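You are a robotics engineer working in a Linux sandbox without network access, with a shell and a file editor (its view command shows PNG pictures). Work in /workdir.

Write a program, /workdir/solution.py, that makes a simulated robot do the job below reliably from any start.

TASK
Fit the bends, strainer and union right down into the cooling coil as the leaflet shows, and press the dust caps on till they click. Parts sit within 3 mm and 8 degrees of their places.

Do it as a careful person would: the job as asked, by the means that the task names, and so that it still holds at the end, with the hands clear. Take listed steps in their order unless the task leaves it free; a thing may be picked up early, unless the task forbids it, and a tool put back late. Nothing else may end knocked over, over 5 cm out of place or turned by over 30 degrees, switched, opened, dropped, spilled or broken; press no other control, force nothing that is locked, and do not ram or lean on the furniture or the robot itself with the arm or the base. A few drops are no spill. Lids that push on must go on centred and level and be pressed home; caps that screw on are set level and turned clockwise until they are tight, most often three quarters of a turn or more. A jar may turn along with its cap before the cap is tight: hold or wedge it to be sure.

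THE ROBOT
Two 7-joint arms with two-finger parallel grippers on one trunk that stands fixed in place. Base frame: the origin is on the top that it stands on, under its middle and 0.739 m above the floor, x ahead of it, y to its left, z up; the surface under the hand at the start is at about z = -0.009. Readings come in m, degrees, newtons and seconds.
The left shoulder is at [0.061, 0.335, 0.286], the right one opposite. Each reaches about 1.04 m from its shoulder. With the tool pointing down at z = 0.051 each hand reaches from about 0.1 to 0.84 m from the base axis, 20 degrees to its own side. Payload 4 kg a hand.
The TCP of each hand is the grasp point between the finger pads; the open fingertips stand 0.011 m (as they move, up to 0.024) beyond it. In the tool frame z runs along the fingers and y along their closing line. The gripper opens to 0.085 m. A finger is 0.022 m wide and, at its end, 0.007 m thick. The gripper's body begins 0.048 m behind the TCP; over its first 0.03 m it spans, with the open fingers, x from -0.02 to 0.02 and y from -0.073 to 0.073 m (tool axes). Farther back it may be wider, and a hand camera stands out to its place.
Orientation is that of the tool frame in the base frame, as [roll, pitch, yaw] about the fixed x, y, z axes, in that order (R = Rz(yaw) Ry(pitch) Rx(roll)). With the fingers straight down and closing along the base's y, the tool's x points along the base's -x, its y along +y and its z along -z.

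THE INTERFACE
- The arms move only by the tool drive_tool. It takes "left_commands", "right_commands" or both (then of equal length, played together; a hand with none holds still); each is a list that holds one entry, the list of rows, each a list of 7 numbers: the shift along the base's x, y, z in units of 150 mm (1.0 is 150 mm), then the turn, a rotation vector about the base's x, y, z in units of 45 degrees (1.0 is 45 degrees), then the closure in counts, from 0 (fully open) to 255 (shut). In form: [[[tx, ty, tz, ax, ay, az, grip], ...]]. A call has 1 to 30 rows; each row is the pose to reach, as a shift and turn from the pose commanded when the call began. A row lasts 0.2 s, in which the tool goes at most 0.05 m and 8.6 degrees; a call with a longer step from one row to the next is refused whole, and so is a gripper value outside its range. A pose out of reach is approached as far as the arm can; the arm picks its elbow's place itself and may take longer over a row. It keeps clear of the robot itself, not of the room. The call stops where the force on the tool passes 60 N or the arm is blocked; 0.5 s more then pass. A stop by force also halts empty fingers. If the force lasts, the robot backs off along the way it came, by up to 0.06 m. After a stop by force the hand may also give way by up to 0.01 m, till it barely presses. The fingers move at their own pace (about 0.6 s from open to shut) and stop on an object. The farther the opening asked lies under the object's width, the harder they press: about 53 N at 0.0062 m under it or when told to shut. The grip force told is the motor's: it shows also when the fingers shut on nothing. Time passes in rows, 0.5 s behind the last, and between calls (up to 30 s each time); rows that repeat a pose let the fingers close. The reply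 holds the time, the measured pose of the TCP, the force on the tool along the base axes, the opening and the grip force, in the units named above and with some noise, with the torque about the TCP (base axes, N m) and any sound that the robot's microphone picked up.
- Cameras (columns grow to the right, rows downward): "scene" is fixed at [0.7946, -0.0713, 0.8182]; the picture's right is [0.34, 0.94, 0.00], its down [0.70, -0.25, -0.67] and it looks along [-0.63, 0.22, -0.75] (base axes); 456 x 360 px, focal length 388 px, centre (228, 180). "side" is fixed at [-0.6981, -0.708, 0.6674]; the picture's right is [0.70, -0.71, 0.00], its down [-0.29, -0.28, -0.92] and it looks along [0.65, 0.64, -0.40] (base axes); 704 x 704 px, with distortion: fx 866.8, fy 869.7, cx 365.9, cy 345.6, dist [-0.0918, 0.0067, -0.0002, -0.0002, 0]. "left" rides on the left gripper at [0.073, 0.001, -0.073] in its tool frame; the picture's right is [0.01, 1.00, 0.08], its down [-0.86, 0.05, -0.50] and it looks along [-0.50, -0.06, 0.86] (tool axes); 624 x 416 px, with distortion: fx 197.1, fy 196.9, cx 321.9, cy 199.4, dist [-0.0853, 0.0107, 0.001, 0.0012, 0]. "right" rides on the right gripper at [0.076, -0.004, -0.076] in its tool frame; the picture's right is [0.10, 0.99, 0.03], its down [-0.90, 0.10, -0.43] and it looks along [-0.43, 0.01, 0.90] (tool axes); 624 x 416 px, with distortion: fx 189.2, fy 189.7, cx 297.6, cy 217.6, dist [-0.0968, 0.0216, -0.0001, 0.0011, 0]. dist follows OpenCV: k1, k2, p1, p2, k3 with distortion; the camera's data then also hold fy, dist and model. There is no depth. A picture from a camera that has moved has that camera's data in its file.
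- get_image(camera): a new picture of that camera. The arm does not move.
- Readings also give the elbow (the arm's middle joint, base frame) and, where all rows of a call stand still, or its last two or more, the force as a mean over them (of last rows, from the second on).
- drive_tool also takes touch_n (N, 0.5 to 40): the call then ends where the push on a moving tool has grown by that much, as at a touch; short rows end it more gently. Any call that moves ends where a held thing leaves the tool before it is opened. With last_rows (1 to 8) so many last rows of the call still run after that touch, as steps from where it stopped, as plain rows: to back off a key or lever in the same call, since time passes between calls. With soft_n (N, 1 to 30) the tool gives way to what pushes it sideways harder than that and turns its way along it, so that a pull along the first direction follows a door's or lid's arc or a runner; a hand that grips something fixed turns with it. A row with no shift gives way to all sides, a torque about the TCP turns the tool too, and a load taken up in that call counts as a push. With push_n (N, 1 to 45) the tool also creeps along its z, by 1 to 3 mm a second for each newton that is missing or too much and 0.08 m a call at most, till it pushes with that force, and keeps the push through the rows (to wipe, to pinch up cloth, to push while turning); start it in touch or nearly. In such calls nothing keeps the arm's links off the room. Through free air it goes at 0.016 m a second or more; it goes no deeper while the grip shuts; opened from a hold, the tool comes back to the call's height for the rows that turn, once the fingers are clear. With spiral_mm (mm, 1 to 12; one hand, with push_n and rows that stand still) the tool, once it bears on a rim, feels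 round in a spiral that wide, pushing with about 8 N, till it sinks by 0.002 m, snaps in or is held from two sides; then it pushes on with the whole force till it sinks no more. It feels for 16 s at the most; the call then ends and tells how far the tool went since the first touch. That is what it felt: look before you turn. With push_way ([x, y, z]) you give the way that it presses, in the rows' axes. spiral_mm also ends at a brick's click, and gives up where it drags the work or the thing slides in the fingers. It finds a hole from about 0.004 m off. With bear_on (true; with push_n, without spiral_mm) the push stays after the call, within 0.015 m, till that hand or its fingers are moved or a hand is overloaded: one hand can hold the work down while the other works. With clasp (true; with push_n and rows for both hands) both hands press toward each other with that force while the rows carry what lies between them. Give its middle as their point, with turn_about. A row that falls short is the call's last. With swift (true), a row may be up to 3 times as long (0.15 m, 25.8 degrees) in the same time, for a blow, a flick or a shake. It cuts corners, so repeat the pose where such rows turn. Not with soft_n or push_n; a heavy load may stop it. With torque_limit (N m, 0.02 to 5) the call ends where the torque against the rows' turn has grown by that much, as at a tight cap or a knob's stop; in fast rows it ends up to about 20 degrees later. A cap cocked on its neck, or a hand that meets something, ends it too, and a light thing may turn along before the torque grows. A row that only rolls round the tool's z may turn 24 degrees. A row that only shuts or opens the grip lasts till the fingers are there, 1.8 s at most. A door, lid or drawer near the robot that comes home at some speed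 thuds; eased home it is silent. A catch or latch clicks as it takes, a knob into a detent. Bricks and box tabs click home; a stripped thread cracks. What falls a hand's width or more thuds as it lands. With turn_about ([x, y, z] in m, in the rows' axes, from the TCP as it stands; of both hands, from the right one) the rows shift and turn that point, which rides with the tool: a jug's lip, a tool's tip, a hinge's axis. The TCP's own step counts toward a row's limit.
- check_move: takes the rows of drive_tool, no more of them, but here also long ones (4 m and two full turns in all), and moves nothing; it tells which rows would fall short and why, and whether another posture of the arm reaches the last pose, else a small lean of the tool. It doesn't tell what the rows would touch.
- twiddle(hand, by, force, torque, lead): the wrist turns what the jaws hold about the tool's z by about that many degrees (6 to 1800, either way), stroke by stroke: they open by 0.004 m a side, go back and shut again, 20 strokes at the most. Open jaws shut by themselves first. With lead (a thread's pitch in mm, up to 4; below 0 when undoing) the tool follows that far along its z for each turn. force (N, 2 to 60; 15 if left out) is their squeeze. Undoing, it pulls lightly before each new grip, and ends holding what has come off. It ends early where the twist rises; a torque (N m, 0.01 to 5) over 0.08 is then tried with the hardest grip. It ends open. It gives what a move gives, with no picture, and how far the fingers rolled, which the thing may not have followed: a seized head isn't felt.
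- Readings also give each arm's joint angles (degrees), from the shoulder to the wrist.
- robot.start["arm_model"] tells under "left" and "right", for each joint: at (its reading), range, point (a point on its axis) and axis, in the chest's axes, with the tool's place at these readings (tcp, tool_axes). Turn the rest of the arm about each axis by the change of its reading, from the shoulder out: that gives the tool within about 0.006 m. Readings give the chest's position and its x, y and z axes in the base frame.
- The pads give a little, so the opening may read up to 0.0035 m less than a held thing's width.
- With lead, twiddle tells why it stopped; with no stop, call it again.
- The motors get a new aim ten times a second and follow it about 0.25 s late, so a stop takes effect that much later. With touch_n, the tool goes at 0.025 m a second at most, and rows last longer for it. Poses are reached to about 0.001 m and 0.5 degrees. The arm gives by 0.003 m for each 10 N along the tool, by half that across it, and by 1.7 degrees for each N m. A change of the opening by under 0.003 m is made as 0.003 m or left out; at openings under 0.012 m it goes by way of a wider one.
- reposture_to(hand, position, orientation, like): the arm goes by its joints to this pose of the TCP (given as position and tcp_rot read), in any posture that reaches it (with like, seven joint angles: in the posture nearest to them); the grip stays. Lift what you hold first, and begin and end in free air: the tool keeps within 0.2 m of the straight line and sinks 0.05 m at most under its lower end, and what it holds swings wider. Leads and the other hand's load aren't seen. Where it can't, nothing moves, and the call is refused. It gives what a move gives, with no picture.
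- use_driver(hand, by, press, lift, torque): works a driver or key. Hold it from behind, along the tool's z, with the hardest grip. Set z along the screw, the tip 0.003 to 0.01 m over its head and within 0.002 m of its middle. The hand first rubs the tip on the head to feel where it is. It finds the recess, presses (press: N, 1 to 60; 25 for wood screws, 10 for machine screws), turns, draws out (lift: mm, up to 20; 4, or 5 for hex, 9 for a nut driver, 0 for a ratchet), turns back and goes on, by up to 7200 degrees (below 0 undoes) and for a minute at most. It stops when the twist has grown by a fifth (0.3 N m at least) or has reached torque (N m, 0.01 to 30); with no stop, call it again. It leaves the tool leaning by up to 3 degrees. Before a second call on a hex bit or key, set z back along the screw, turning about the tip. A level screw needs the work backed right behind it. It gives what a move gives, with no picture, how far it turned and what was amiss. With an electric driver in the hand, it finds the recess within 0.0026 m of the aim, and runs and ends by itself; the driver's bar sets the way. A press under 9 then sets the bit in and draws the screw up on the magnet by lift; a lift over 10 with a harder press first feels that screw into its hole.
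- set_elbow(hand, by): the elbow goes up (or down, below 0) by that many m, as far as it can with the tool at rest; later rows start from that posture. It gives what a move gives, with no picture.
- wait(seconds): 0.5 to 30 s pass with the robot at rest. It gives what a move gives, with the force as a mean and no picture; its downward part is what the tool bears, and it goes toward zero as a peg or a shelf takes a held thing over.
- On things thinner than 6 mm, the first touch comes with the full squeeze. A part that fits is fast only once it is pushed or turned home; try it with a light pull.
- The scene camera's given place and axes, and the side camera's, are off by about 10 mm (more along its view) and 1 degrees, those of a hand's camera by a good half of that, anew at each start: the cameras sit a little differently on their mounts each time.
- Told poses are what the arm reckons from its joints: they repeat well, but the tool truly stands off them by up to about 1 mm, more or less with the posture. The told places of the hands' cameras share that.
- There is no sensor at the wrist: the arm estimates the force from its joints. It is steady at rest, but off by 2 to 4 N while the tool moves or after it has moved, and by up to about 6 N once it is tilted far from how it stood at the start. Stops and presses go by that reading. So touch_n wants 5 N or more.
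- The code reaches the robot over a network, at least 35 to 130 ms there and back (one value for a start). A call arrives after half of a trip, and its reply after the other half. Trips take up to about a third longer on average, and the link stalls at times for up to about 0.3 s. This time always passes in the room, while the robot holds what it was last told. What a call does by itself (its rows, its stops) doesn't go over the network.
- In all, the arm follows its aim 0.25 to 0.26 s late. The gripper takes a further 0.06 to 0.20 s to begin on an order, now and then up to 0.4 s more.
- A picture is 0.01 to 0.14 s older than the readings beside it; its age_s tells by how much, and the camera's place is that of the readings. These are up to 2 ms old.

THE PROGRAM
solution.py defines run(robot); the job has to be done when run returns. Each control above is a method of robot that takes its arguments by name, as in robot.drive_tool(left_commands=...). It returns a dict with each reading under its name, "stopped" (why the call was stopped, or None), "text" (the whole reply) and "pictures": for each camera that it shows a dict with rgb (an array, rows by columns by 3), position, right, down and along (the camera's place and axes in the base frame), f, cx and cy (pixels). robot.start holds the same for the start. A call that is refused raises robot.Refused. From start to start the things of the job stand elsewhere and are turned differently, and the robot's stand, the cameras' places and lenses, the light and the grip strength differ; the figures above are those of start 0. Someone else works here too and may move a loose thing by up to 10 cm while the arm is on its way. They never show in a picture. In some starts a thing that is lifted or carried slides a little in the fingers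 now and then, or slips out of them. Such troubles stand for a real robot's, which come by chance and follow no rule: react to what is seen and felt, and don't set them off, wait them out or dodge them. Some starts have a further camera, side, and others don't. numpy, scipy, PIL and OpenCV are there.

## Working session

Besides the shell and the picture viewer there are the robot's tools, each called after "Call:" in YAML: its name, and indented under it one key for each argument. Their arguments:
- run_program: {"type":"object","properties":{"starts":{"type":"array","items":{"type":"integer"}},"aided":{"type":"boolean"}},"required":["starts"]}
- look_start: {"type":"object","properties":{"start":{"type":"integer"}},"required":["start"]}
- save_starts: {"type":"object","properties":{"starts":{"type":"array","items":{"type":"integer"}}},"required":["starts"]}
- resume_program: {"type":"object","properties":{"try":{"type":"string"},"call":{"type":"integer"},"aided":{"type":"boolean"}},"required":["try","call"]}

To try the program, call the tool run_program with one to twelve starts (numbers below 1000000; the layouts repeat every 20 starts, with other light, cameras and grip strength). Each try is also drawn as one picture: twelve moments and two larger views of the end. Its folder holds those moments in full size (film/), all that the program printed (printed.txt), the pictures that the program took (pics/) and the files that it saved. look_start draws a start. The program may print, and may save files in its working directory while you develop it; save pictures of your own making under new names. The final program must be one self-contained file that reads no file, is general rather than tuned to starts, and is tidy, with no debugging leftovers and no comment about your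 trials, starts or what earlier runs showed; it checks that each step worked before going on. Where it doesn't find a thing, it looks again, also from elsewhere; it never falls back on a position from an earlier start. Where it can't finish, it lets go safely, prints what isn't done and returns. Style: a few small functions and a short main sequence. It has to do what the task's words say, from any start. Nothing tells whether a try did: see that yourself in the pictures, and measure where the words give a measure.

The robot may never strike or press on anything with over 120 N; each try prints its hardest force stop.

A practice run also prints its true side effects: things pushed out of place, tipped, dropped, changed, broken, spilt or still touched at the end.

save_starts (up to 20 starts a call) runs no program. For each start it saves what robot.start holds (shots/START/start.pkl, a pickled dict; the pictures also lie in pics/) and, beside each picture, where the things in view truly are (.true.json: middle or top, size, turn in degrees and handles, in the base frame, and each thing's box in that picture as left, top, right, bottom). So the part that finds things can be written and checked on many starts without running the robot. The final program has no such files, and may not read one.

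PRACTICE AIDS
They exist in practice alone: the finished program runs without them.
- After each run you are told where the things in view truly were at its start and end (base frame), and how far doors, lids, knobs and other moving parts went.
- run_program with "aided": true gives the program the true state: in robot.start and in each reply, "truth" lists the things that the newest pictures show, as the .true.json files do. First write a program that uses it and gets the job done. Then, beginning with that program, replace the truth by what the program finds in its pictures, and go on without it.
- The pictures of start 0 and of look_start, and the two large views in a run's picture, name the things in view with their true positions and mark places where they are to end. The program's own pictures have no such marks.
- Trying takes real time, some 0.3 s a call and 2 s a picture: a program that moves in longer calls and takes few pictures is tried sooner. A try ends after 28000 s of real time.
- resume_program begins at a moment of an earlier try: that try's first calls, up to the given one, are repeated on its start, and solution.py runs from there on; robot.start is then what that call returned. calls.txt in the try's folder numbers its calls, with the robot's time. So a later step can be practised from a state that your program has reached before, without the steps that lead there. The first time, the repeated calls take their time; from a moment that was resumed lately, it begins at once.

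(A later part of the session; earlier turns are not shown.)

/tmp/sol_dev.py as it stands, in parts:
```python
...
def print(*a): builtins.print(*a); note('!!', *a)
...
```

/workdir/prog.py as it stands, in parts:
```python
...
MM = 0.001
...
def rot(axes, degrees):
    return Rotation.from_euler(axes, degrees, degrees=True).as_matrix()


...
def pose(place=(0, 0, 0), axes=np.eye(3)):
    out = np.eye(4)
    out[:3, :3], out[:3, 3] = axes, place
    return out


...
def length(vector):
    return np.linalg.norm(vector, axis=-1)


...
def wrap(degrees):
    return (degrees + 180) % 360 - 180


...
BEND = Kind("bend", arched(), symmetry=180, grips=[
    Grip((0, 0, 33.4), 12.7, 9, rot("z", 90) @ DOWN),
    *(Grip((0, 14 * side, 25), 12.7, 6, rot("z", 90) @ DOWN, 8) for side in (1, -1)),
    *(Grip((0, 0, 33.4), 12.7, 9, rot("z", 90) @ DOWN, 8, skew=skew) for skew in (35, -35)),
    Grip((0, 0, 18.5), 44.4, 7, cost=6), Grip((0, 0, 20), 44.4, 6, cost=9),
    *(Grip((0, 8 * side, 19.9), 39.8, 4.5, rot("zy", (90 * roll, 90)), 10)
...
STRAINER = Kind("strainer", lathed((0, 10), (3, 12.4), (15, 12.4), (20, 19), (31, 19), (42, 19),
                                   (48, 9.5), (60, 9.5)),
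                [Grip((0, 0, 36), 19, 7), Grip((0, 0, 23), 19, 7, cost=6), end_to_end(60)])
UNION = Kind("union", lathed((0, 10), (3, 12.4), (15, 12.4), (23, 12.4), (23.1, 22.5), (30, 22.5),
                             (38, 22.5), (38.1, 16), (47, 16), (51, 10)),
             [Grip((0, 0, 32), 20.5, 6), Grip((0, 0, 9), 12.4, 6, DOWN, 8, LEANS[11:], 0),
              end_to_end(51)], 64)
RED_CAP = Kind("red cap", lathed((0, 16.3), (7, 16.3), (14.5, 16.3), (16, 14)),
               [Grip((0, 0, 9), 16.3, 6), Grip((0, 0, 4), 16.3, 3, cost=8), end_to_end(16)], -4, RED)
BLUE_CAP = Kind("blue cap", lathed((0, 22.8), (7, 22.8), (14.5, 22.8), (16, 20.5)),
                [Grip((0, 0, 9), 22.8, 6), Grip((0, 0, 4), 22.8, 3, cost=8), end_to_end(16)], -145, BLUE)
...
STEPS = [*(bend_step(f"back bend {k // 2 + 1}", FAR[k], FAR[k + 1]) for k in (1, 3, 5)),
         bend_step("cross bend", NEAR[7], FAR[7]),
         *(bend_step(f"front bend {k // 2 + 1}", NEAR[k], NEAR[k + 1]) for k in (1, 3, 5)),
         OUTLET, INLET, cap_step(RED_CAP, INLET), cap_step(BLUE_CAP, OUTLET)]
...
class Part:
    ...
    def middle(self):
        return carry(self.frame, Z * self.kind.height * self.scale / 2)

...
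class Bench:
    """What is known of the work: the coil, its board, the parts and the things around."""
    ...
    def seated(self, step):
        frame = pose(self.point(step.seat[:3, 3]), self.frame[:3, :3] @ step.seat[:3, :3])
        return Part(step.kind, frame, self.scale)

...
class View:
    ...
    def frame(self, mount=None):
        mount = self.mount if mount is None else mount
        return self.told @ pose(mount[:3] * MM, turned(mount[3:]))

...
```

Call:
run_program:
  starts: [500,503,504,507,509,512,513,514,515,517]

```text
start 500: the program ran to its end; ended at 1074 s after 450 calls; force stops 0; side effects: none; picture: runs/034_start500/film.png
truly, at the start (base frame, m): copper return bend middle [0.137, 0.316, 0.021], turned 43.0 degrees; copper return bend middle [0.138, 0.161, 0.021], turned 139.0 degrees; copper return bend middle [0.222, 0.292, 0.021], turned 89.0 degrees; copper return bend middle [0.221, 0.221, 0.021], turned 89.0 degrees; copper return bend middle [0.27, 0.292, 0.021], turned 89.0 degrees; copper return bend middle [0.269, 0.221, 0.021], turned 89.0 degrees; copper return bend middle [0.365, 0.278, 0.021], turned -38.0 degrees; copper inlet strainer middle [0.193, -0.298, 0.031], turned -172.0 degrees; brass outlet union middle [0.244, -0.188, 0.026], turned 151.0 degrees; red dust cap middle [0.1, -0.148, -0.002], turned 62.0 degrees; blue dust cap middle [0.137, -0.208, 0.01], turned -105.0 degrees; coil leaflet middle [0.531, 0.045, 0.123], turned -92.0 degrees; small cooling coil middle [0.228, 0.017, 0.05], turned -91.0 degrees; coil job board middle [0.256, 0.016, 0.003], turned -91.0 degrees; blue shirt middle [0.256, 0.498, 0.038], its own corners (two of the hem, then the upper outer ends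) [[0.263, 0.404, -0.002], [0.237, 0.509, -0.004], [0.384, 0.416, 0.006], [0.195, 0.43, -0.004]], the middle of its top edge [0.29, 0.608, -0.001], 12% lying open; washing basket middle [0.278, 0.506, 0.033], turned -1.0 degrees
truly, at the end (base frame, m): copper return bend middle [0.214, -0.036, 0.107], turned 88.0 degrees; copper return bend middle [0.241, 0.009, 0.107], turned 89.0 degrees; copper return bend middle [0.242, 0.069, 0.107], turned 89.0 degrees; copper return bend middle [0.216, 0.085, 0.107], turned 89.0 degrees; copper return bend middle [0.24, -0.052, 0.107], turned 89.0 degrees; copper return bend middle [0.215, 0.025, 0.107], turned 89.0 degrees; copper return bend middle [0.226, -0.089, 0.107], turned -31.0 degrees; copper inlet strainer middle [0.217, 0.13, 0.116], turned 145.0 degrees; brass outlet union middle [0.242, 0.115, 0.112], turned 157.0 degrees; red dust cap middle [0.217, 0.13, 0.143], turned 47.0 degrees; blue dust cap middle [0.242, 0.115, 0.135], turned -77.0 degrees; blue shirt middle [0.256, 0.498, 0.038], its own corners (two of the hem, then the upper outer ends) [[0.263, 0.404, -0.002], [0.237, 0.509, -0.004], [0.384, 0.416, 0.006], [0.195, 0.43, -0.004]], the middle of its top edge [0.29, 0.608, -0.001], 12% lying open; washing basket middle [0.278, 0.506, 0.033], turned -1.0 degrees
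All parts are fitted.

start 503: the program ran to its end; ended at 1200 s after 489 calls; force stops 0; side effects: none; picture: runs/034_start503/film.png
truly, at the start (base frame, m): copper return bend middle [0.157, 0.323, 0.025], turned 133.0 degrees; copper return bend middle [0.149, 0.22, 0.019], turned -151.0 degrees; copper return bend middle [0.262, 0.356, 0.03], turned 95.0 degrees; copper return bend middle [0.268, 0.285, 0.03], turned 95.0 degrees; copper return bend middle [0.308, 0.36, 0.03], turned 95.0 degrees; copper return bend middle [0.315, 0.29, 0.03], turned 95.0 degrees; copper return bend middle [0.355, 0.365, 0.03], turned 95.0 degrees; copper inlet strainer middle [0.364, -0.101, 0.04], turned -6.0 degrees; brass outlet union middle [0.313, -0.23, 0.035], turned 70.0 degrees; red dust cap middle [0.275, -0.112, 0.019], turned -104.0 degrees; blue dust cap middle [0.284, -0.187, 0.019], turned -133.0 degrees; small cooling coil middle [0.297, 0.085, 0.058], turned -85.0 degrees; coil leaflet middle [0.579, 0.098, 0.133], turned -86.0 degrees; blue shirt middle [0.272, 0.566, 0.048], its own corners (two of the hem, then the upper outer ends) [[0.289, 0.474, 0.007], [0.252, 0.575, 0.005], [0.408, 0.498, 0.016], [0.219, 0.492, 0.005]], the middle of its top edge [0.294, 0.679, 0.009], 12% lying open; coil job board middle [0.325, 0.087, 0.012], turned -85.0 degrees; washing basket middle [0.294, 0.577, 0.041], turned 5.0 degrees
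truly, at the end (base frame, m): copper return bend middle [0.289, 0.031, 0.115], turned -85.0 degrees; copper return bend middle [0.307, -0.019, 0.115], turned 155.0 degrees; copper return bend middle [0.316, 0.019, 0.115], turned 95.0 degrees; copper return bend middle [0.305, 0.138, 0.115], turned 95.0 degrees; copper return bend middle [0.283, 0.091, 0.115], turned 95.0 degrees; copper return bend middle [0.311, 0.079, 0.115], turned 95.0 degrees; copper return bend middle [0.278, 0.151, 0.115], turned 95.0 degrees; copper inlet strainer middle [0.274, 0.195, 0.124], turned 64.0 degrees; brass outlet union middle [0.301, 0.183, 0.12], turned 107.0 degrees; red dust cap middle [0.274, 0.195, 0.151], turned -19.0 degrees; blue dust cap middle [0.301, 0.183, 0.143], turned -136.0 degrees; blue shirt middle [0.272, 0.566, 0.048], its own corners (two of the hem, then the upper outer ends) [[0.289, 0.474, 0.007], [0.252, 0.575, 0.005], [0.408, 0.498, 0.016], [0.219, 0.492, 0.005]], the middle of its top edge [0.294, 0.679, 0.009], 12% lying open; washing basket middle [0.294, 0.577, 0.041], turned 5.0 degrees
All parts are fitted.

start 504: the program ran to its end; ended at 1058 s after 426 calls; force stops 0; side effects: none; picture: runs/034_start504/film.png
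truly, at the start (base frame, m): copper return bend middle [0.155, 0.316, 0.012], turned -69.0 degrees; copper return bend middle [0.201, 0.154, 0.023], turned 25.0 degrees; copper return bend middle [0.272, 0.333, 0.023], turned 93.0 degrees; copper return bend middle [0.276, 0.264, 0.023], turned 93.0 degrees; copper return bend middle [0.318, 0.336, 0.023], turned 93.0 degrees; copper return bend middle [0.322, 0.266, 0.023], turned 93.0 degrees; copper return bend middle [0.364, 0.339, 0.023], turned 93.0 degrees; copper inlet strainer middle [0.326, -0.133, 0.033], turned -68.0 degrees; brass outlet union middle [0.275, -0.243, 0.028], turned 43.0 degrees; red dust cap middle [0.227, -0.042, 0.012], turned 110.0 degrees; blue dust cap middle [0.18, -0.167, 0.001], turned 20.0 degrees; small cooling coil middle [0.296, 0.065, 0.051], turned -87.0 degrees; coil job board middle [0.324, 0.067, 0.006], turned -87.0 degrees; coil leaflet middle [0.586, 0.102, 0.126], turned -83.0 degrees; blue shirt middle [0.289, 0.547, 0.041], its own corners (two of the hem, then the upper outer ends) [[0.302, 0.454, 0.001], [0.27, 0.557, -0.001], [0.422, 0.474, 0.01], [0.233, 0.475, -0.001]], the middle of its top edge [0.315, 0.659, 0.003], 12% lying open; washing basket middle [0.311, 0.557, 0.038], turned 3.0 degrees
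truly, at the end (base frame, m): copper return bend middle [0.287, 0.013, 0.107], turned 93.0 degrees; copper return bend middle [0.302, -0.038, 0.107], turned -27.0 degrees; copper return bend middle [0.28, 0.13, 0.107], turned 93.0 degrees; copper return bend middle [0.309, 0.059, 0.107], turned 93.0 degrees; copper return bend middle [0.313, 0.0, 0.107], turned 93.0 degrees; copper return bend middle [0.306, 0.117, 0.107], turned 93.0 degrees; copper return bend middle [0.283, 0.072, 0.107], turned 93.0 degrees; copper inlet strainer middle [0.277, 0.175, 0.116], turned 9.0 degrees; brass outlet union middle [0.304, 0.162, 0.112], turned 114.0 degrees; red dust cap middle [0.277, 0.175, 0.143], turned 114.0 degrees; blue dust cap middle [0.304, 0.162, 0.134], turned 2.0 degrees; blue shirt middle [0.289, 0.547, 0.041], its own corners (two of the hem, then the upper outer ends) [[0.302, 0.454, 0.001], [0.27, 0.557, -0.001], [0.422, 0.474, 0.01], [0.233, 0.475, -0.001]], the middle of its top edge [0.315, 0.659, 0.003], 12% lying open; washing basket middle [0.311, 0.557, 0.038], turned 3.0 degrees
All parts are fitted.

start 507: the program ran to its end; ended at 1001 s after 420 calls; force stops 0; side effects: none; picture: runs/034_start507/film.png
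truly, at the start (base frame, m): copper return bend middle [0.214, 0.192, 0.025], turned -60.0 degrees; copper return bend middle [0.22, 0.131, 0.025], turned 101.0 degrees; copper return bend middle [0.305, 0.233, 0.025], turned 94.0 degrees; copper return bend middle [0.31, 0.161, 0.025], turned 94.0 degrees; copper return bend middle [0.353, 0.236, 0.025], turned 94.0 degrees; copper return bend middle [0.358, 0.164, 0.025], turned 94.0 degrees; copper return bend middle [0.441, 0.276, 0.025], turned 22.0 degrees; copper inlet strainer middle [0.421, -0.16, 0.035], turned -96.0 degrees; brass outlet union middle [0.371, -0.359, 0.03], turned -151.0 degrees; red dust cap middle [0.303, -0.231, 0.014], turned 11.0 degrees; blue dust cap middle [0.33, -0.341, 0.014], turned 137.0 degrees; small cooling coil middle [0.333, -0.045, 0.054], turned -86.0 degrees; coil leaflet middle [0.624, -0.072, 0.127], turned -89.0 degrees; coil job board middle [0.361, -0.043, 0.007], turned -86.0 degrees; blue shirt middle [0.323, 0.438, 0.042], its own corners (two of the hem, then the upper outer ends) [[0.337, 0.344, 0.002], [0.303, 0.447, 0.0], [0.457, 0.366, 0.01], [0.268, 0.365, -0.001]], the middle of its top edge [0.348, 0.55, 0.003], 12% lying open; washing basket middle [0.345, 0.447, 0.035], turned 4.0 degrees
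truly, at the end (base frame, m): copper return bend middle [0.347, -0.051, 0.111], turned -87.0 degrees; copper return bend middle [0.344, 0.01, 0.111], turned 93.0 degrees; copper return bend middle [0.34, -0.151, 0.111], turned 154.0 degrees; copper return bend middle [0.32, -0.038, 0.111], turned 93.0 degrees; copper return bend middle [0.351, -0.112, 0.111], turned 93.0 degrees; copper return bend middle [0.316, 0.024, 0.111], turned 93.0 degrees; copper return bend middle [0.323, -0.098, 0.111], turned -87.0 degrees; copper inlet strainer middle [0.314, 0.069, 0.121], turned -88.0 degrees; brass outlet union middle [0.341, 0.056, 0.117], turned -139.0 degrees; red dust cap middle [0.314, 0.069, 0.149], turned 82.0 degrees; blue dust cap middle [0.341, 0.056, 0.14], turned -119.0 degrees; blue shirt middle [0.323, 0.438, 0.042], its own corners (two of the hem, then the upper outer ends) [[0.337, 0.344, 0.002], [0.303, 0.447, 0.0], [0.457, 0.366, 0.01], [0.268, 0.365, -0.001]], the middle of its top edge [0.348, 0.55, 0.003], 12% lying open; washing basket middle [0.345, 0.447, 0.035], turned 4.0 degrees
All parts are fitted.

start 509: the program ran to its end; ended at 1005 s after 427 calls; force stops 0; side effects: none; picture: runs/034_start509/film.png
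truly, at the start (base frame, m): copper return bend middle [0.207, 0.284, 0.023], turned 97.0 degrees; copper return bend middle [0.19, 0.15, 0.023], turned 101.0 degrees; copper return bend middle [0.253, 0.289, 0.023], turned 97.0 degrees; copper return bend middle [0.261, 0.22, 0.023], turned 97.0 degrees; copper return bend middle [0.3, 0.294, 0.023], turned 97.0 degrees; copper return bend middle [0.308, 0.225, 0.023], turned 97.0 degrees; copper return bend middle [0.346, 0.3, 0.023], turned 97.0 degrees; copper inlet strainer middle [0.335, -0.175, 0.032], turned 129.0 degrees; brass outlet union middle [0.325, -0.323, 0.017], turned 21.0 degrees; red dust cap middle [0.244, -0.146, 0.012], turned 129.0 degrees; blue dust cap middle [0.283, -0.22, 0.012], turned 134.0 degrees; coil leaflet middle [0.596, 0.056, 0.126], turned -84.0 degrees; small cooling coil middle [0.293, 0.022, 0.051], turned -83.0 degrees; coil job board middle [0.321, 0.025, 0.005], turned -83.0 degrees; blue shirt middle [0.259, 0.503, 0.041], its own corners (two of the hem, then the upper outer ends) [[0.277, 0.411, 0.001], [0.239, 0.511, -0.001], [0.396, 0.438, 0.009], [0.207, 0.427, -0.001]], the middle of its top edge [0.278, 0.616, 0.002], 12% lying open; washing basket middle [0.28, 0.514, 0.039], turned 7.0 degrees
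truly, at the end (base frame, m): copper return bend middle [0.28, 0.028, 0.107], turned 97.0 degrees; copper return bend middle [0.287, -0.031, 0.107], turned 97.0 degrees; copper return bend middle [0.273, 0.087, 0.107], turned 96.0 degrees; copper return bend middle [0.307, 0.016, 0.107], turned 96.0 degrees; copper return bend middle [0.305, -0.081, 0.107], turned 156.0 degrees; copper return bend middle [0.3, 0.075, 0.107], turned 97.0 degrees; copper return bend middle [0.314, -0.042, 0.107], turned 96.0 degrees; copper inlet strainer middle [0.268, 0.131, 0.116], turned 154.0 degrees; brass outlet union middle [0.296, 0.119, 0.112], turned 63.0 degrees; red dust cap middle [0.268, 0.131, 0.143], turned 94.0 degrees; blue dust cap middle [0.296, 0.119, 0.134], turned 108.0 degrees; blue shirt middle [0.259, 0.503, 0.041], its own corners (two of the hem, then the upper outer ends) [[0.277, 0.411, 0.001], [0.239, 0.511, -0.001], [0.396, 0.438, 0.009], [0.207, 0.427, -0.001]], the middle of its top edge [0.278, 0.616, 0.002], 12% lying open; washing basket middle [0.28, 0.514, 0.039], turned 7.0 degrees
All parts are fitted.

start 512: the program ran to its end; ended at 1091 s after 441 calls; force stops 0; side effects: none; picture: runs/034_start512/film.png
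truly, at the start (base frame, m): copper return bend middle [0.202, 0.259, 0.027], turned 94.0 degrees; copper return bend middle [0.208, 0.19, 0.027], turned 94.0 degrees; copper return bend middle [0.248, 0.263, 0.027], turned 94.0 degrees; copper return bend middle [0.254, 0.194, 0.027], turned 94.0 degrees; copper return bend middle [0.295, 0.266, 0.027], turned 94.0 degrees; copper return bend middle [0.3, 0.197, 0.027], turned 94.0 degrees; copper return bend middle [0.442, 0.256, 0.021], turned -173.0 degrees; copper inlet strainer middle [0.312, -0.2, 0.036], turned 141.0 degrees; brass outlet union middle [0.374, -0.262, 0.032], turned -64.0 degrees; red dust cap middle [0.207, -0.213, 0.016], turned -144.0 degrees; blue dust cap middle [0.228, -0.273, 0.016], turned -116.0 degrees; small cooling coil middle [0.278, -0.004, 0.055], turned -86.0 degrees; coil leaflet middle [0.578, -0.002, 0.13], turned -84.0 degrees; coil job board middle [0.306, -0.002, 0.01], turned -86.0 degrees; blue shirt middle [0.261, 0.478, 0.045], its own corners (two of the hem, then the upper outer ends) [[0.277, 0.385, 0.005], [0.242, 0.487, 0.003], [0.396, 0.408, 0.013], [0.207, 0.405, 0.003]], the middle of its top edge [0.285, 0.591, 0.006], 12% lying open; washing basket middle [0.283, 0.488, 0.042], turned 4.0 degrees
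truly, at the end (base frame, m): copper return bend middle [0.286, -0.106, 0.11], turned 154.0 degrees; copper return bend middle [0.289, 0.049, 0.11], turned 94.0 degrees; copper return bend middle [0.297, -0.068, 0.11], turned 94.0 degrees; copper return bend middle [0.266, 0.003, 0.11], turned 93.0 degrees; copper return bend middle [0.293, -0.01, 0.11], turned 94.0 degrees; copper return bend middle [0.262, 0.061, 0.11], turned 94.0 degrees; copper return bend middle [0.27, -0.055, 0.11], turned 94.0 degrees; copper inlet strainer middle [0.259, 0.105, 0.12], turned -138.0 degrees; brass outlet union middle [0.285, 0.092, 0.115], turned 46.0 degrees; red dust cap middle [0.259, 0.105, 0.146], turned -76.0 degrees; blue dust cap middle [0.285, 0.092, 0.138], turned -138.0 degrees; blue shirt middle [0.261, 0.478, 0.045], its own corners (two of the hem, then the upper outer ends) [[0.277, 0.385, 0.005], [0.242, 0.487, 0.003], [0.396, 0.408, 0.013], [0.207, 0.405, 0.003]], the middle of its top edge [0.285, 0.591, 0.006], 12% lying open; washing basket middle [0.283, 0.488, 0.042], turned 4.0 degrees
All parts are fitted.

start 513: the program ran to its end; ended at 1034 s after 428 calls; force stops 0; side effects: none; picture: runs/034_start513/film.png
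truly, at the start (base frame, m): copper return bend middle [0.284, 0.291, 0.025], turned 87.0 degrees; copper return bend middle [0.231, 0.221, 0.025], turned 108.0 degrees; copper return bend middle [0.331, 0.289, 0.025], turned 87.0 degrees; copper return bend middle [0.328, 0.218, 0.025], turned 87.0 degrees; copper return bend middle [0.378, 0.286, 0.025], turned 87.0 degrees; copper return bend middle [0.375, 0.216, 0.025], turned 87.0 degrees; copper return bend middle [0.425, 0.284, 0.025], turned 87.0 degrees; copper inlet strainer middle [0.369, -0.258, 0.035], turned -66.0 degrees; brass outlet union middle [0.377, -0.162, 0.031], turned -63.0 degrees; red dust cap middle [0.212, -0.137, 0.014], turned -9.0 degrees; blue dust cap middle [0.244, -0.249, 0.014], turned 134.0 degrees; small cooling coil middle [0.327, 0.015, 0.054], turned -93.0 degrees; coil job board middle [0.355, 0.014, 0.008], turned -93.0 degrees; coil leaflet middle [0.622, -0.102, 0.128], turned -90.0 degrees; blue shirt middle [0.371, 0.495, 0.043], its own corners (two of the hem, then the upper outer ends) [[0.375, 0.401, 0.003], [0.353, 0.507, 0.001], [0.496, 0.409, 0.011], [0.308, 0.429, 0.0]], the middle of its top edge [0.409, 0.604, 0.004], 12% lying open; washing basket middle [0.394, 0.502, 0.039], turned -3.0 degrees
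truly, at the end (base frame, m): copper return bend middle [0.34, 0.007, 0.11], turned 87.0 degrees; copper return bend middle [0.343, 0.067, 0.11], turned 87.0 degrees; copper return bend middle [0.337, -0.053, 0.11], turned 87.0 degrees; copper return bend middle [0.318, 0.083, 0.11], turned 87.0 degrees; copper return bend middle [0.323, -0.09, 0.11], turned -33.0 degrees; copper return bend middle [0.315, 0.023, 0.11], turned 87.0 degrees; copper return bend middle [0.312, -0.037, 0.11], turned 87.0 degrees; copper inlet strainer middle [0.32, 0.128, 0.12], turned 30.0 degrees; brass outlet union middle [0.345, 0.112, 0.116], turned -83.0 degrees; red dust cap middle [0.32, 0.128, 0.147], turned 58.0 degrees; blue dust cap middle [0.345, 0.112, 0.138], turned -131.0 degrees; blue shirt middle [0.371, 0.495, 0.043], its own corners (two of the hem, then the upper outer ends) [[0.375, 0.401, 0.003], [0.353, 0.507, 0.001], [0.496, 0.409, 0.011], [0.308, 0.429, 0.0]], the middle of its top edge [0.409, 0.604, 0.004], 12% lying open; washing basket middle [0.394, 0.502, 0.039], turned -3.0 degrees
All parts are fitted.

start 514: the program ran to its end; ended at 1245 s after 469 calls; force stops 0; side effects: none; picture: runs/034_start514/film.png
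truly, at the start (base frame, m): copper return bend middle [0.172, 0.344, 0.03], turned 91.0 degrees; copper return bend middle [0.156, 0.203, 0.03], turned -130.0 degrees; copper return bend middle [0.219, 0.345, 0.03], turned 91.0 degrees; copper return bend middle [0.221, 0.274, 0.03], turned 93.0 degrees; copper return bend middle [0.267, 0.346, 0.03], turned 91.0 degrees; copper return bend middle [0.268, 0.275, 0.03], turned 91.0 degrees; copper return bend middle [0.345, 0.307, 0.03], turned -98.0 degrees; copper inlet strainer middle [0.259, -0.131, 0.039], turned -48.0 degrees; brass outlet union middle [0.312, -0.293, 0.009], turned -22.0 degrees; red dust cap middle [0.193, -0.145, 0.018], turned 59.0 degrees; blue dust cap middle [0.185, -0.21, 0.018], turned 37.0 degrees; small cooling coil middle [0.236, 0.071, 0.058], turned -89.0 degrees; coil leaflet middle [0.526, 0.136, 0.132], turned -91.0 degrees; blue shirt middle [0.245, 0.553, 0.047], its own corners (two of the hem, then the upper outer ends) [[0.255, 0.46, 0.007], [0.225, 0.564, 0.005], [0.376, 0.476, 0.015], [0.187, 0.483, 0.005]], the middle of its top edge [0.274, 0.665, 0.008], 12% lying open; coil job board middle [0.264, 0.072, 0.012], turned -89.0 degrees; washing basket middle [0.267, 0.562, 0.041], turned 1.0 degrees
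truly, at the end (base frame, m): copper return bend middle [0.224, 0.019, 0.115], turned 92.0 degrees; copper return bend middle [0.222, 0.079, 0.115], turned 91.0 degrees; copper return bend middle [0.221, 0.138, 0.115], turned 91.0 degrees; copper return bend middle [0.249, 0.064, 0.115], turned 91.0 degrees; copper return bend middle [0.25, 0.004, 0.115], turned 91.0 degrees; copper return bend middle [0.247, 0.124, 0.115], turned 91.0 degrees; copper return bend middle [0.238, -0.033, 0.115], turned -29.0 degrees; copper inlet strainer middle [0.22, 0.183, 0.124], turned 20.0 degrees; brass outlet union middle [0.246, 0.169, 0.12], turned -92.0 degrees; red dust cap middle [0.22, 0.183, 0.151], turned 131.0 degrees; blue dust cap middle [0.246, 0.169, 0.143], turned 24.0 degrees; blue shirt middle [0.245, 0.553, 0.047], its own corners (two of the hem, then the upper outer ends) [[0.255, 0.46, 0.007], [0.225, 0.564, 0.005], [0.376, 0.476, 0.015], [0.187, 0.483, 0.005]], the middle of its top edge [0.274, 0.665, 0.008], 12% lying open; washing basket middle [0.267, 0.562, 0.041], turned 1.0 degrees
All parts are fitted.

start 515: the program ran to its end; ended at 1291 s after 558 calls; force stops 0; side effects: none; picture: runs/034_start515/film.png
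truly, at the start (base frame, m): copper return bend middle [0.212, 0.244, 0.024], turned -82.0 degrees; copper return bend middle [0.161, 0.087, 0.013], turned 123.0 degrees; copper return bend middle [0.258, 0.248, 0.024], turned 96.0 degrees; copper return bend middle [0.264, 0.179, 0.024], turned 96.0 degrees; copper return bend middle [0.304, 0.253, 0.024], turned 97.0 degrees; copper return bend middle [0.311, 0.184, 0.024], turned 96.0 degrees; copper return bend middle [0.35, 0.257, 0.024], turned 96.0 degrees; copper inlet strainer middle [0.331, -0.215, 0.034], turned -56.0 degrees; brass outlet union middle [0.357, -0.315, 0.029], turned -101.0 degrees; red dust cap middle [0.267, -0.204, 0.013], turned -10.0 degrees; blue dust cap middle [0.212, -0.266, 0.013], turned -34.0 degrees; small cooling coil middle [0.293, -0.018, 0.052], turned -84.0 degrees; coil leaflet middle [0.558, 0.113, 0.127], turned -84.0 degrees; coil job board middle [0.321, -0.016, 0.007], turned -84.0 degrees; blue shirt middle [0.267, 0.463, 0.042], its own corners (two of the hem, then the upper outer ends) [[0.284, 0.37, 0.002], [0.247, 0.472, 0.0], [0.403, 0.395, 0.01], [0.214, 0.389, 0.0]], the middle of its top edge [0.288, 0.576, 0.003], 12% lying open; washing basket middle [0.288, 0.473, 0.039], turned 6.0 degrees
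truly, at the end (base frame, m): copper return bend middle [0.28, -0.013, 0.108], turned -84.0 degrees; copper return bend middle [0.286, -0.071, 0.108], turned 96.0 degrees; copper return bend middle [0.274, 0.046, 0.108], turned 96.0 degrees; copper return bend middle [0.307, -0.025, 0.108], turned 96.0 degrees; copper return bend middle [0.304, -0.121, 0.108], turned 156.0 degrees; copper return bend middle [0.301, 0.034, 0.108], turned 96.0 degrees; copper return bend middle [0.313, -0.083, 0.108], turned 96.0 degrees; copper inlet strainer middle [0.27, 0.09, 0.117], turned -158.0 degrees; brass outlet union middle [0.297, 0.078, 0.113], turned -83.0 degrees; red dust cap middle [0.27, 0.09, 0.143], turned 51.0 degrees; blue dust cap middle [0.297, 0.078, 0.135], turned -56.0 degrees; blue shirt middle [0.267, 0.463, 0.042], its own corners (two of the hem, then the upper outer ends) [[0.284, 0.37, 0.002], [0.247, 0.472, 0.0], [0.403, 0.395, 0.01], [0.214, 0.389, 0.0]], the middle of its top edge [0.288, 0.576, 0.003], 12% lying open; washing basket middle [0.288, 0.473, 0.039], turned 6.0 degrees
strainer: the part slipped out of the fingers; looking again
All parts are fitted.

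start 517: the program ran to its end; ended at 1160 s after 468 calls; force stops 0; side effects: none; picture: runs/034_start517/film.png
truly, at the start (base frame, m): copper return bend middle [0.156, 0.363, 0.015], turned -95.0 degrees; copper return bend middle [0.159, 0.202, 0.026], turned -91.0 degrees; copper return bend middle [0.265, 0.353, 0.026], turned -95.0 degrees; copper return bend middle [0.256, 0.284, 0.026], turned 83.0 degrees; copper return bend middle [0.311, 0.347, 0.026], turned 83.0 degrees; copper return bend middle [0.302, 0.278, 0.026], turned 83.0 degrees; copper return bend middle [0.357, 0.342, 0.026], turned 83.0 degrees; copper inlet strainer middle [0.237, -0.114, 0.036], turned 44.0 degrees; brass outlet union middle [0.264, -0.14, 0.031], turned 146.0 degrees; red dust cap middle [0.107, -0.037, 0.004], turned 33.0 degrees; blue dust cap middle [0.176, -0.154, 0.015], turned -98.0 degrees; coil leaflet middle [0.538, 0.026, 0.129], turned -95.0 degrees; small cooling coil middle [0.242, 0.086, 0.054], turned -97.0 degrees; blue shirt middle [0.319, 0.561, 0.044], its own corners (two of the hem, then the upper outer ends) [[0.316, 0.467, 0.004], [0.302, 0.574, 0.002], [0.438, 0.466, 0.013], [0.252, 0.5, 0.002]], the middle of its top edge [0.365, 0.667, 0.006], 12% lying open; washing basket middle [0.343, 0.567, 0.04], turned -7.0 degrees; coil job board middle [0.269, 0.082, 0.009], turned -97.0 degrees
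truly, at the end (base frame, m): copper return bend middle [0.223, 0.036, 0.109], turned -97.0 degrees; copper return bend middle [0.237, 0.153, 0.109], turned -97.0 degrees; copper return bend middle [0.23, -0.016, 0.109], turned -37.0 degrees; copper return bend middle [0.261, 0.135, 0.109], turned 83.0 degrees; copper return bend middle [0.23, 0.095, 0.109], turned 83.0 degrees; copper return bend middle [0.254, 0.077, 0.109], turned 83.0 degrees; copper return bend middle [0.247, 0.019, 0.109], turned 83.0 degrees; copper inlet strainer middle [0.242, 0.197, 0.119], turned 92.0 degrees; brass outlet union middle [0.266, 0.179, 0.115], turned -126.0 degrees; red dust cap middle [0.242, 0.197, 0.145], turned 26.0 degrees; blue dust cap middle [0.266, 0.179, 0.137], turned -102.0 degrees; blue shirt middle [0.319, 0.561, 0.044], its own corners (two of the hem, then the upper outer ends) [[0.316, 0.467, 0.004], [0.302, 0.574, 0.002], [0.438, 0.466, 0.013], [0.252, 0.5, 0.002]], the middle of its top edge [0.365, 0.667, 0.006], 12% lying open; washing basket middle [0.343, 0.567, 0.04], turned -7.0 degrees
All parts are fitted.
```

```bash
cd /workdir && cmp solution.py final_v1.py; python3 - <<'E'
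from prog import *
D={500:((228,17,-91),"214 -36 107 88;241 9 107 89;242 69 107 89;216 85 107 89;240 -52 107 89;215 25 107 89;226 -89 107 -31;217 130 116;242 115 112;217 130 143;242 115 135"),
503:((297,85,-85),"289 31 115 -85;307 -19 115 155;316 19 115 95;305 138 115 95;283 91 115 95;311 79 115 95;278 151 115 95;274 195 124;301 183 120;274 195 151;301 183 143"),
504:((296,65,-87),"287 13 107 93;302 -38 107 -27;280 130 107 93;309 59 107 93;313 0 107 93;306 117 107 93;283 72 107 93;277 175 116;304 162 112;277 175 143;304 162 134"),
507:((333,-45,-86),"347 -51 111 -87;344 10 111 93;340 -151 111 154;320 -38 111 93;351 -112 111 93;316 24 111 93;323 -98 111 -87;314 69 121;341 56 117;314 69 149;341 56 140"),
509:((293,22,-83),"280 28 107 97;287 -31 107 97;273 87 107 96;307 16 107 96;305 -81 107 156;300 75 107 97;314 -42 107 96;268 131 116;296 119 112;268 131 143;296 119 134"),
512:((278,-4,-86),"286 -106 110 154;289 49 110 94;297 -68 110 94;266 3 110 93;293 -10 110 94;262 61 110 94;270 -55 110 94;259 105 120;285 92 115;259 105 146;285 92 138"),
513:((327,15,-93),"340 7 110 87;343 67 110 87;337 -53 110 87;318 83 110 87;323 -90 110 -33;315 23 110 87;312 -37 110 87;320 128 120;345 112 116;320 128 147;345 112 138"),
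514:((236,71,-89),"224 19 115 92;222 79 115 91;221 138 115 91;249 64 115 91;250 4 115 91;247 124 115 91;238 -33 115 -29;220 183 124;246 169 120;220 183 151;246 169 143"),
515:((293,-18,-84),"280 -13 108 -84;286 -71 108 96;274 46 108 96;307 -25 108 96;304 -121 108 156;301 34 108 96;313 -83 108 96;270 90 117;297 78 113;270 90 143;297 78 135"),
517:((242,86,-97),"223 36 109 -97;237 153 109 -97;230 -16 109 -37;261 135 109 83;230 95 109 83;254 77 109 83;247 19 109 83;242 197 119;266 179 115;242 197 145;266 179 137")}
K=[BEND]*7+[STRAINER,UNION,RED_CAP,BLUE_CAP]
for s,(c,t) in D.items():
    P=[np.array(r.split(),float) for r in t.split(';')]
    B=lambda p:Bench(pose(p[:3]*MM,rot('z',p[3]+90)),p[4])
    p0=np.array([c[0],c[1],P[0][2]-102,c[2],.94])
    S=[min((x for x in STEPS if x.kind is k),key=lambda x:length(B(p0).seated(x).middle()/MM-q[:3])) for k,q in zip(K,P)]
    f=lambda p:np.array([B(p).seated(x).middle()/MM-q[:3] for x,q in zip(S,P)])
    p=least_squares(lambda p:f(p).ravel(),p0).x
    yaw=[abs(wrap(2*(np.degrees(np.arctan2(*B(p).seated(x).frame[1::-1,1]))-q[3]))/2) for x,q in zip(S[:7],P)]
    print(s,len(set(S)),'seats; worst %.1f mm, %.1f deg; coil moved %.1f mm'%(length(f(p)).max(),max(yaw),length((p-p0)[:2])))
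E
```

```text
500 11 seats; worst 0.7 mm, 1.1 deg; coil moved 0.3 mm
503 11 seats; worst 0.6 mm, 0.3 deg; coil moved 0.2 mm
504 11 seats; worst 0.8 mm, 0.3 deg; coil moved 0.4 mm
507 11 seats; worst 0.8 mm, 0.7 deg; coil moved 1.0 mm
509 11 seats; worst 0.8 mm, 0.5 deg; coil moved 0.6 mm
512 11 seats; worst 0.8 mm, 1.0 deg; coil moved 1.4 mm
513 11 seats; worst 0.6 mm, 0.3 deg; coil moved 0.6 mm
514 11 seats; worst 0.6 mm, 0.6 deg; coil moved 0.6 mm
515 11 seats; worst 0.6 mm, 0.3 deg; coil moved 0.8 mm
517 11 seats; worst 0.6 mm, 0.3 deg; coil moved 0.1 mm
```

View /workdir/runs/034_start515/film.png

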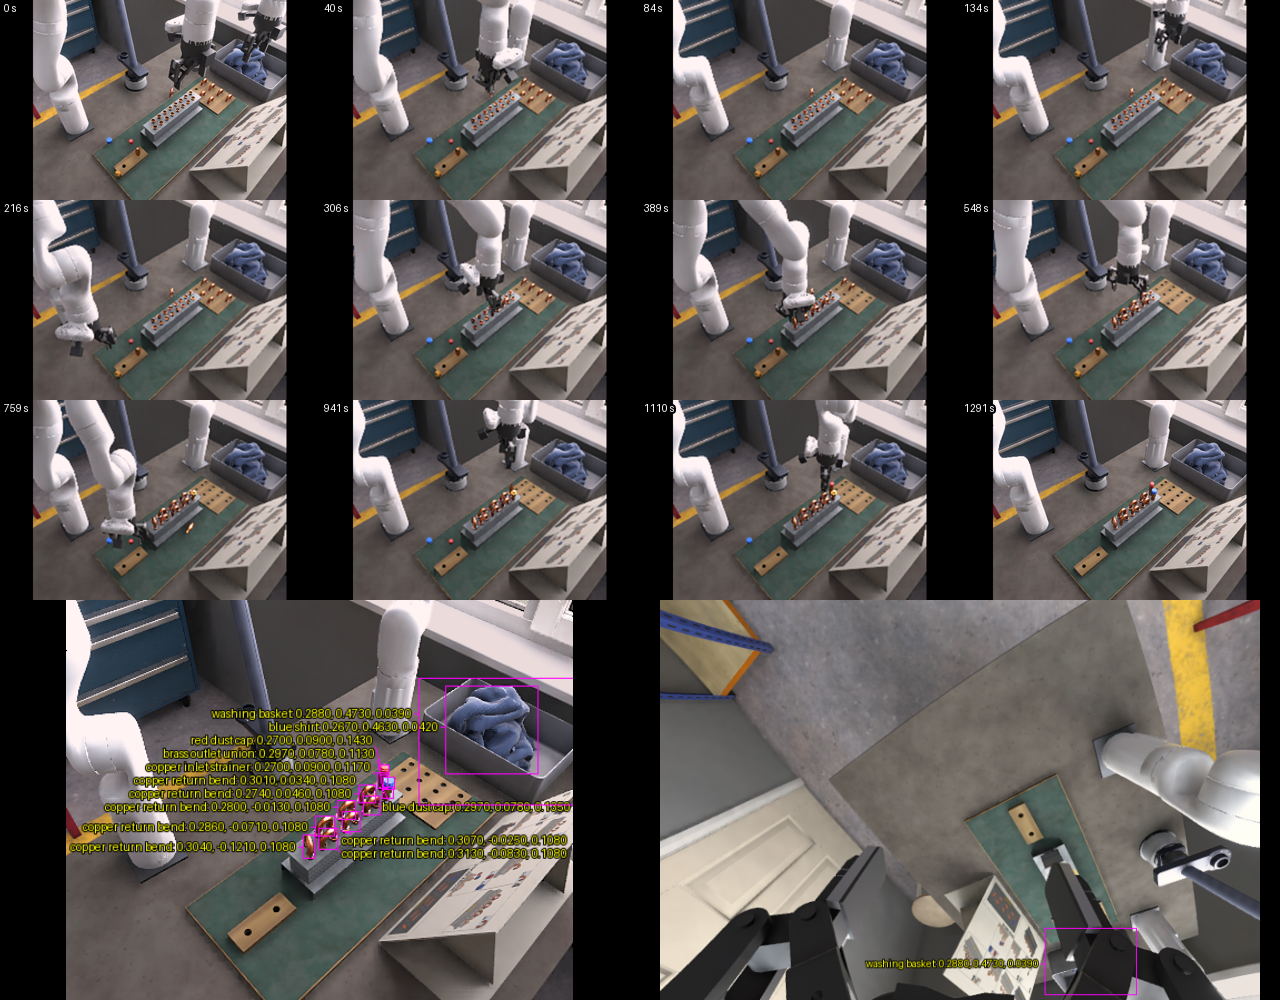

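```bash
cd /workdir && cmp solution.py runs/034_start500/solution.py && echo same && python3 -m py_compile solution.py && grep -cE 'note\(|DBG|open\(|pickle|truth' solution.py; wc -l solution.py; cat runs/034_*/printed.txt | sort | uniq -c
```

```text
same
0
1562 solution.py
     10 All parts are fitted.
      1 strainer: the part slipped out of the fingers; looking again
```

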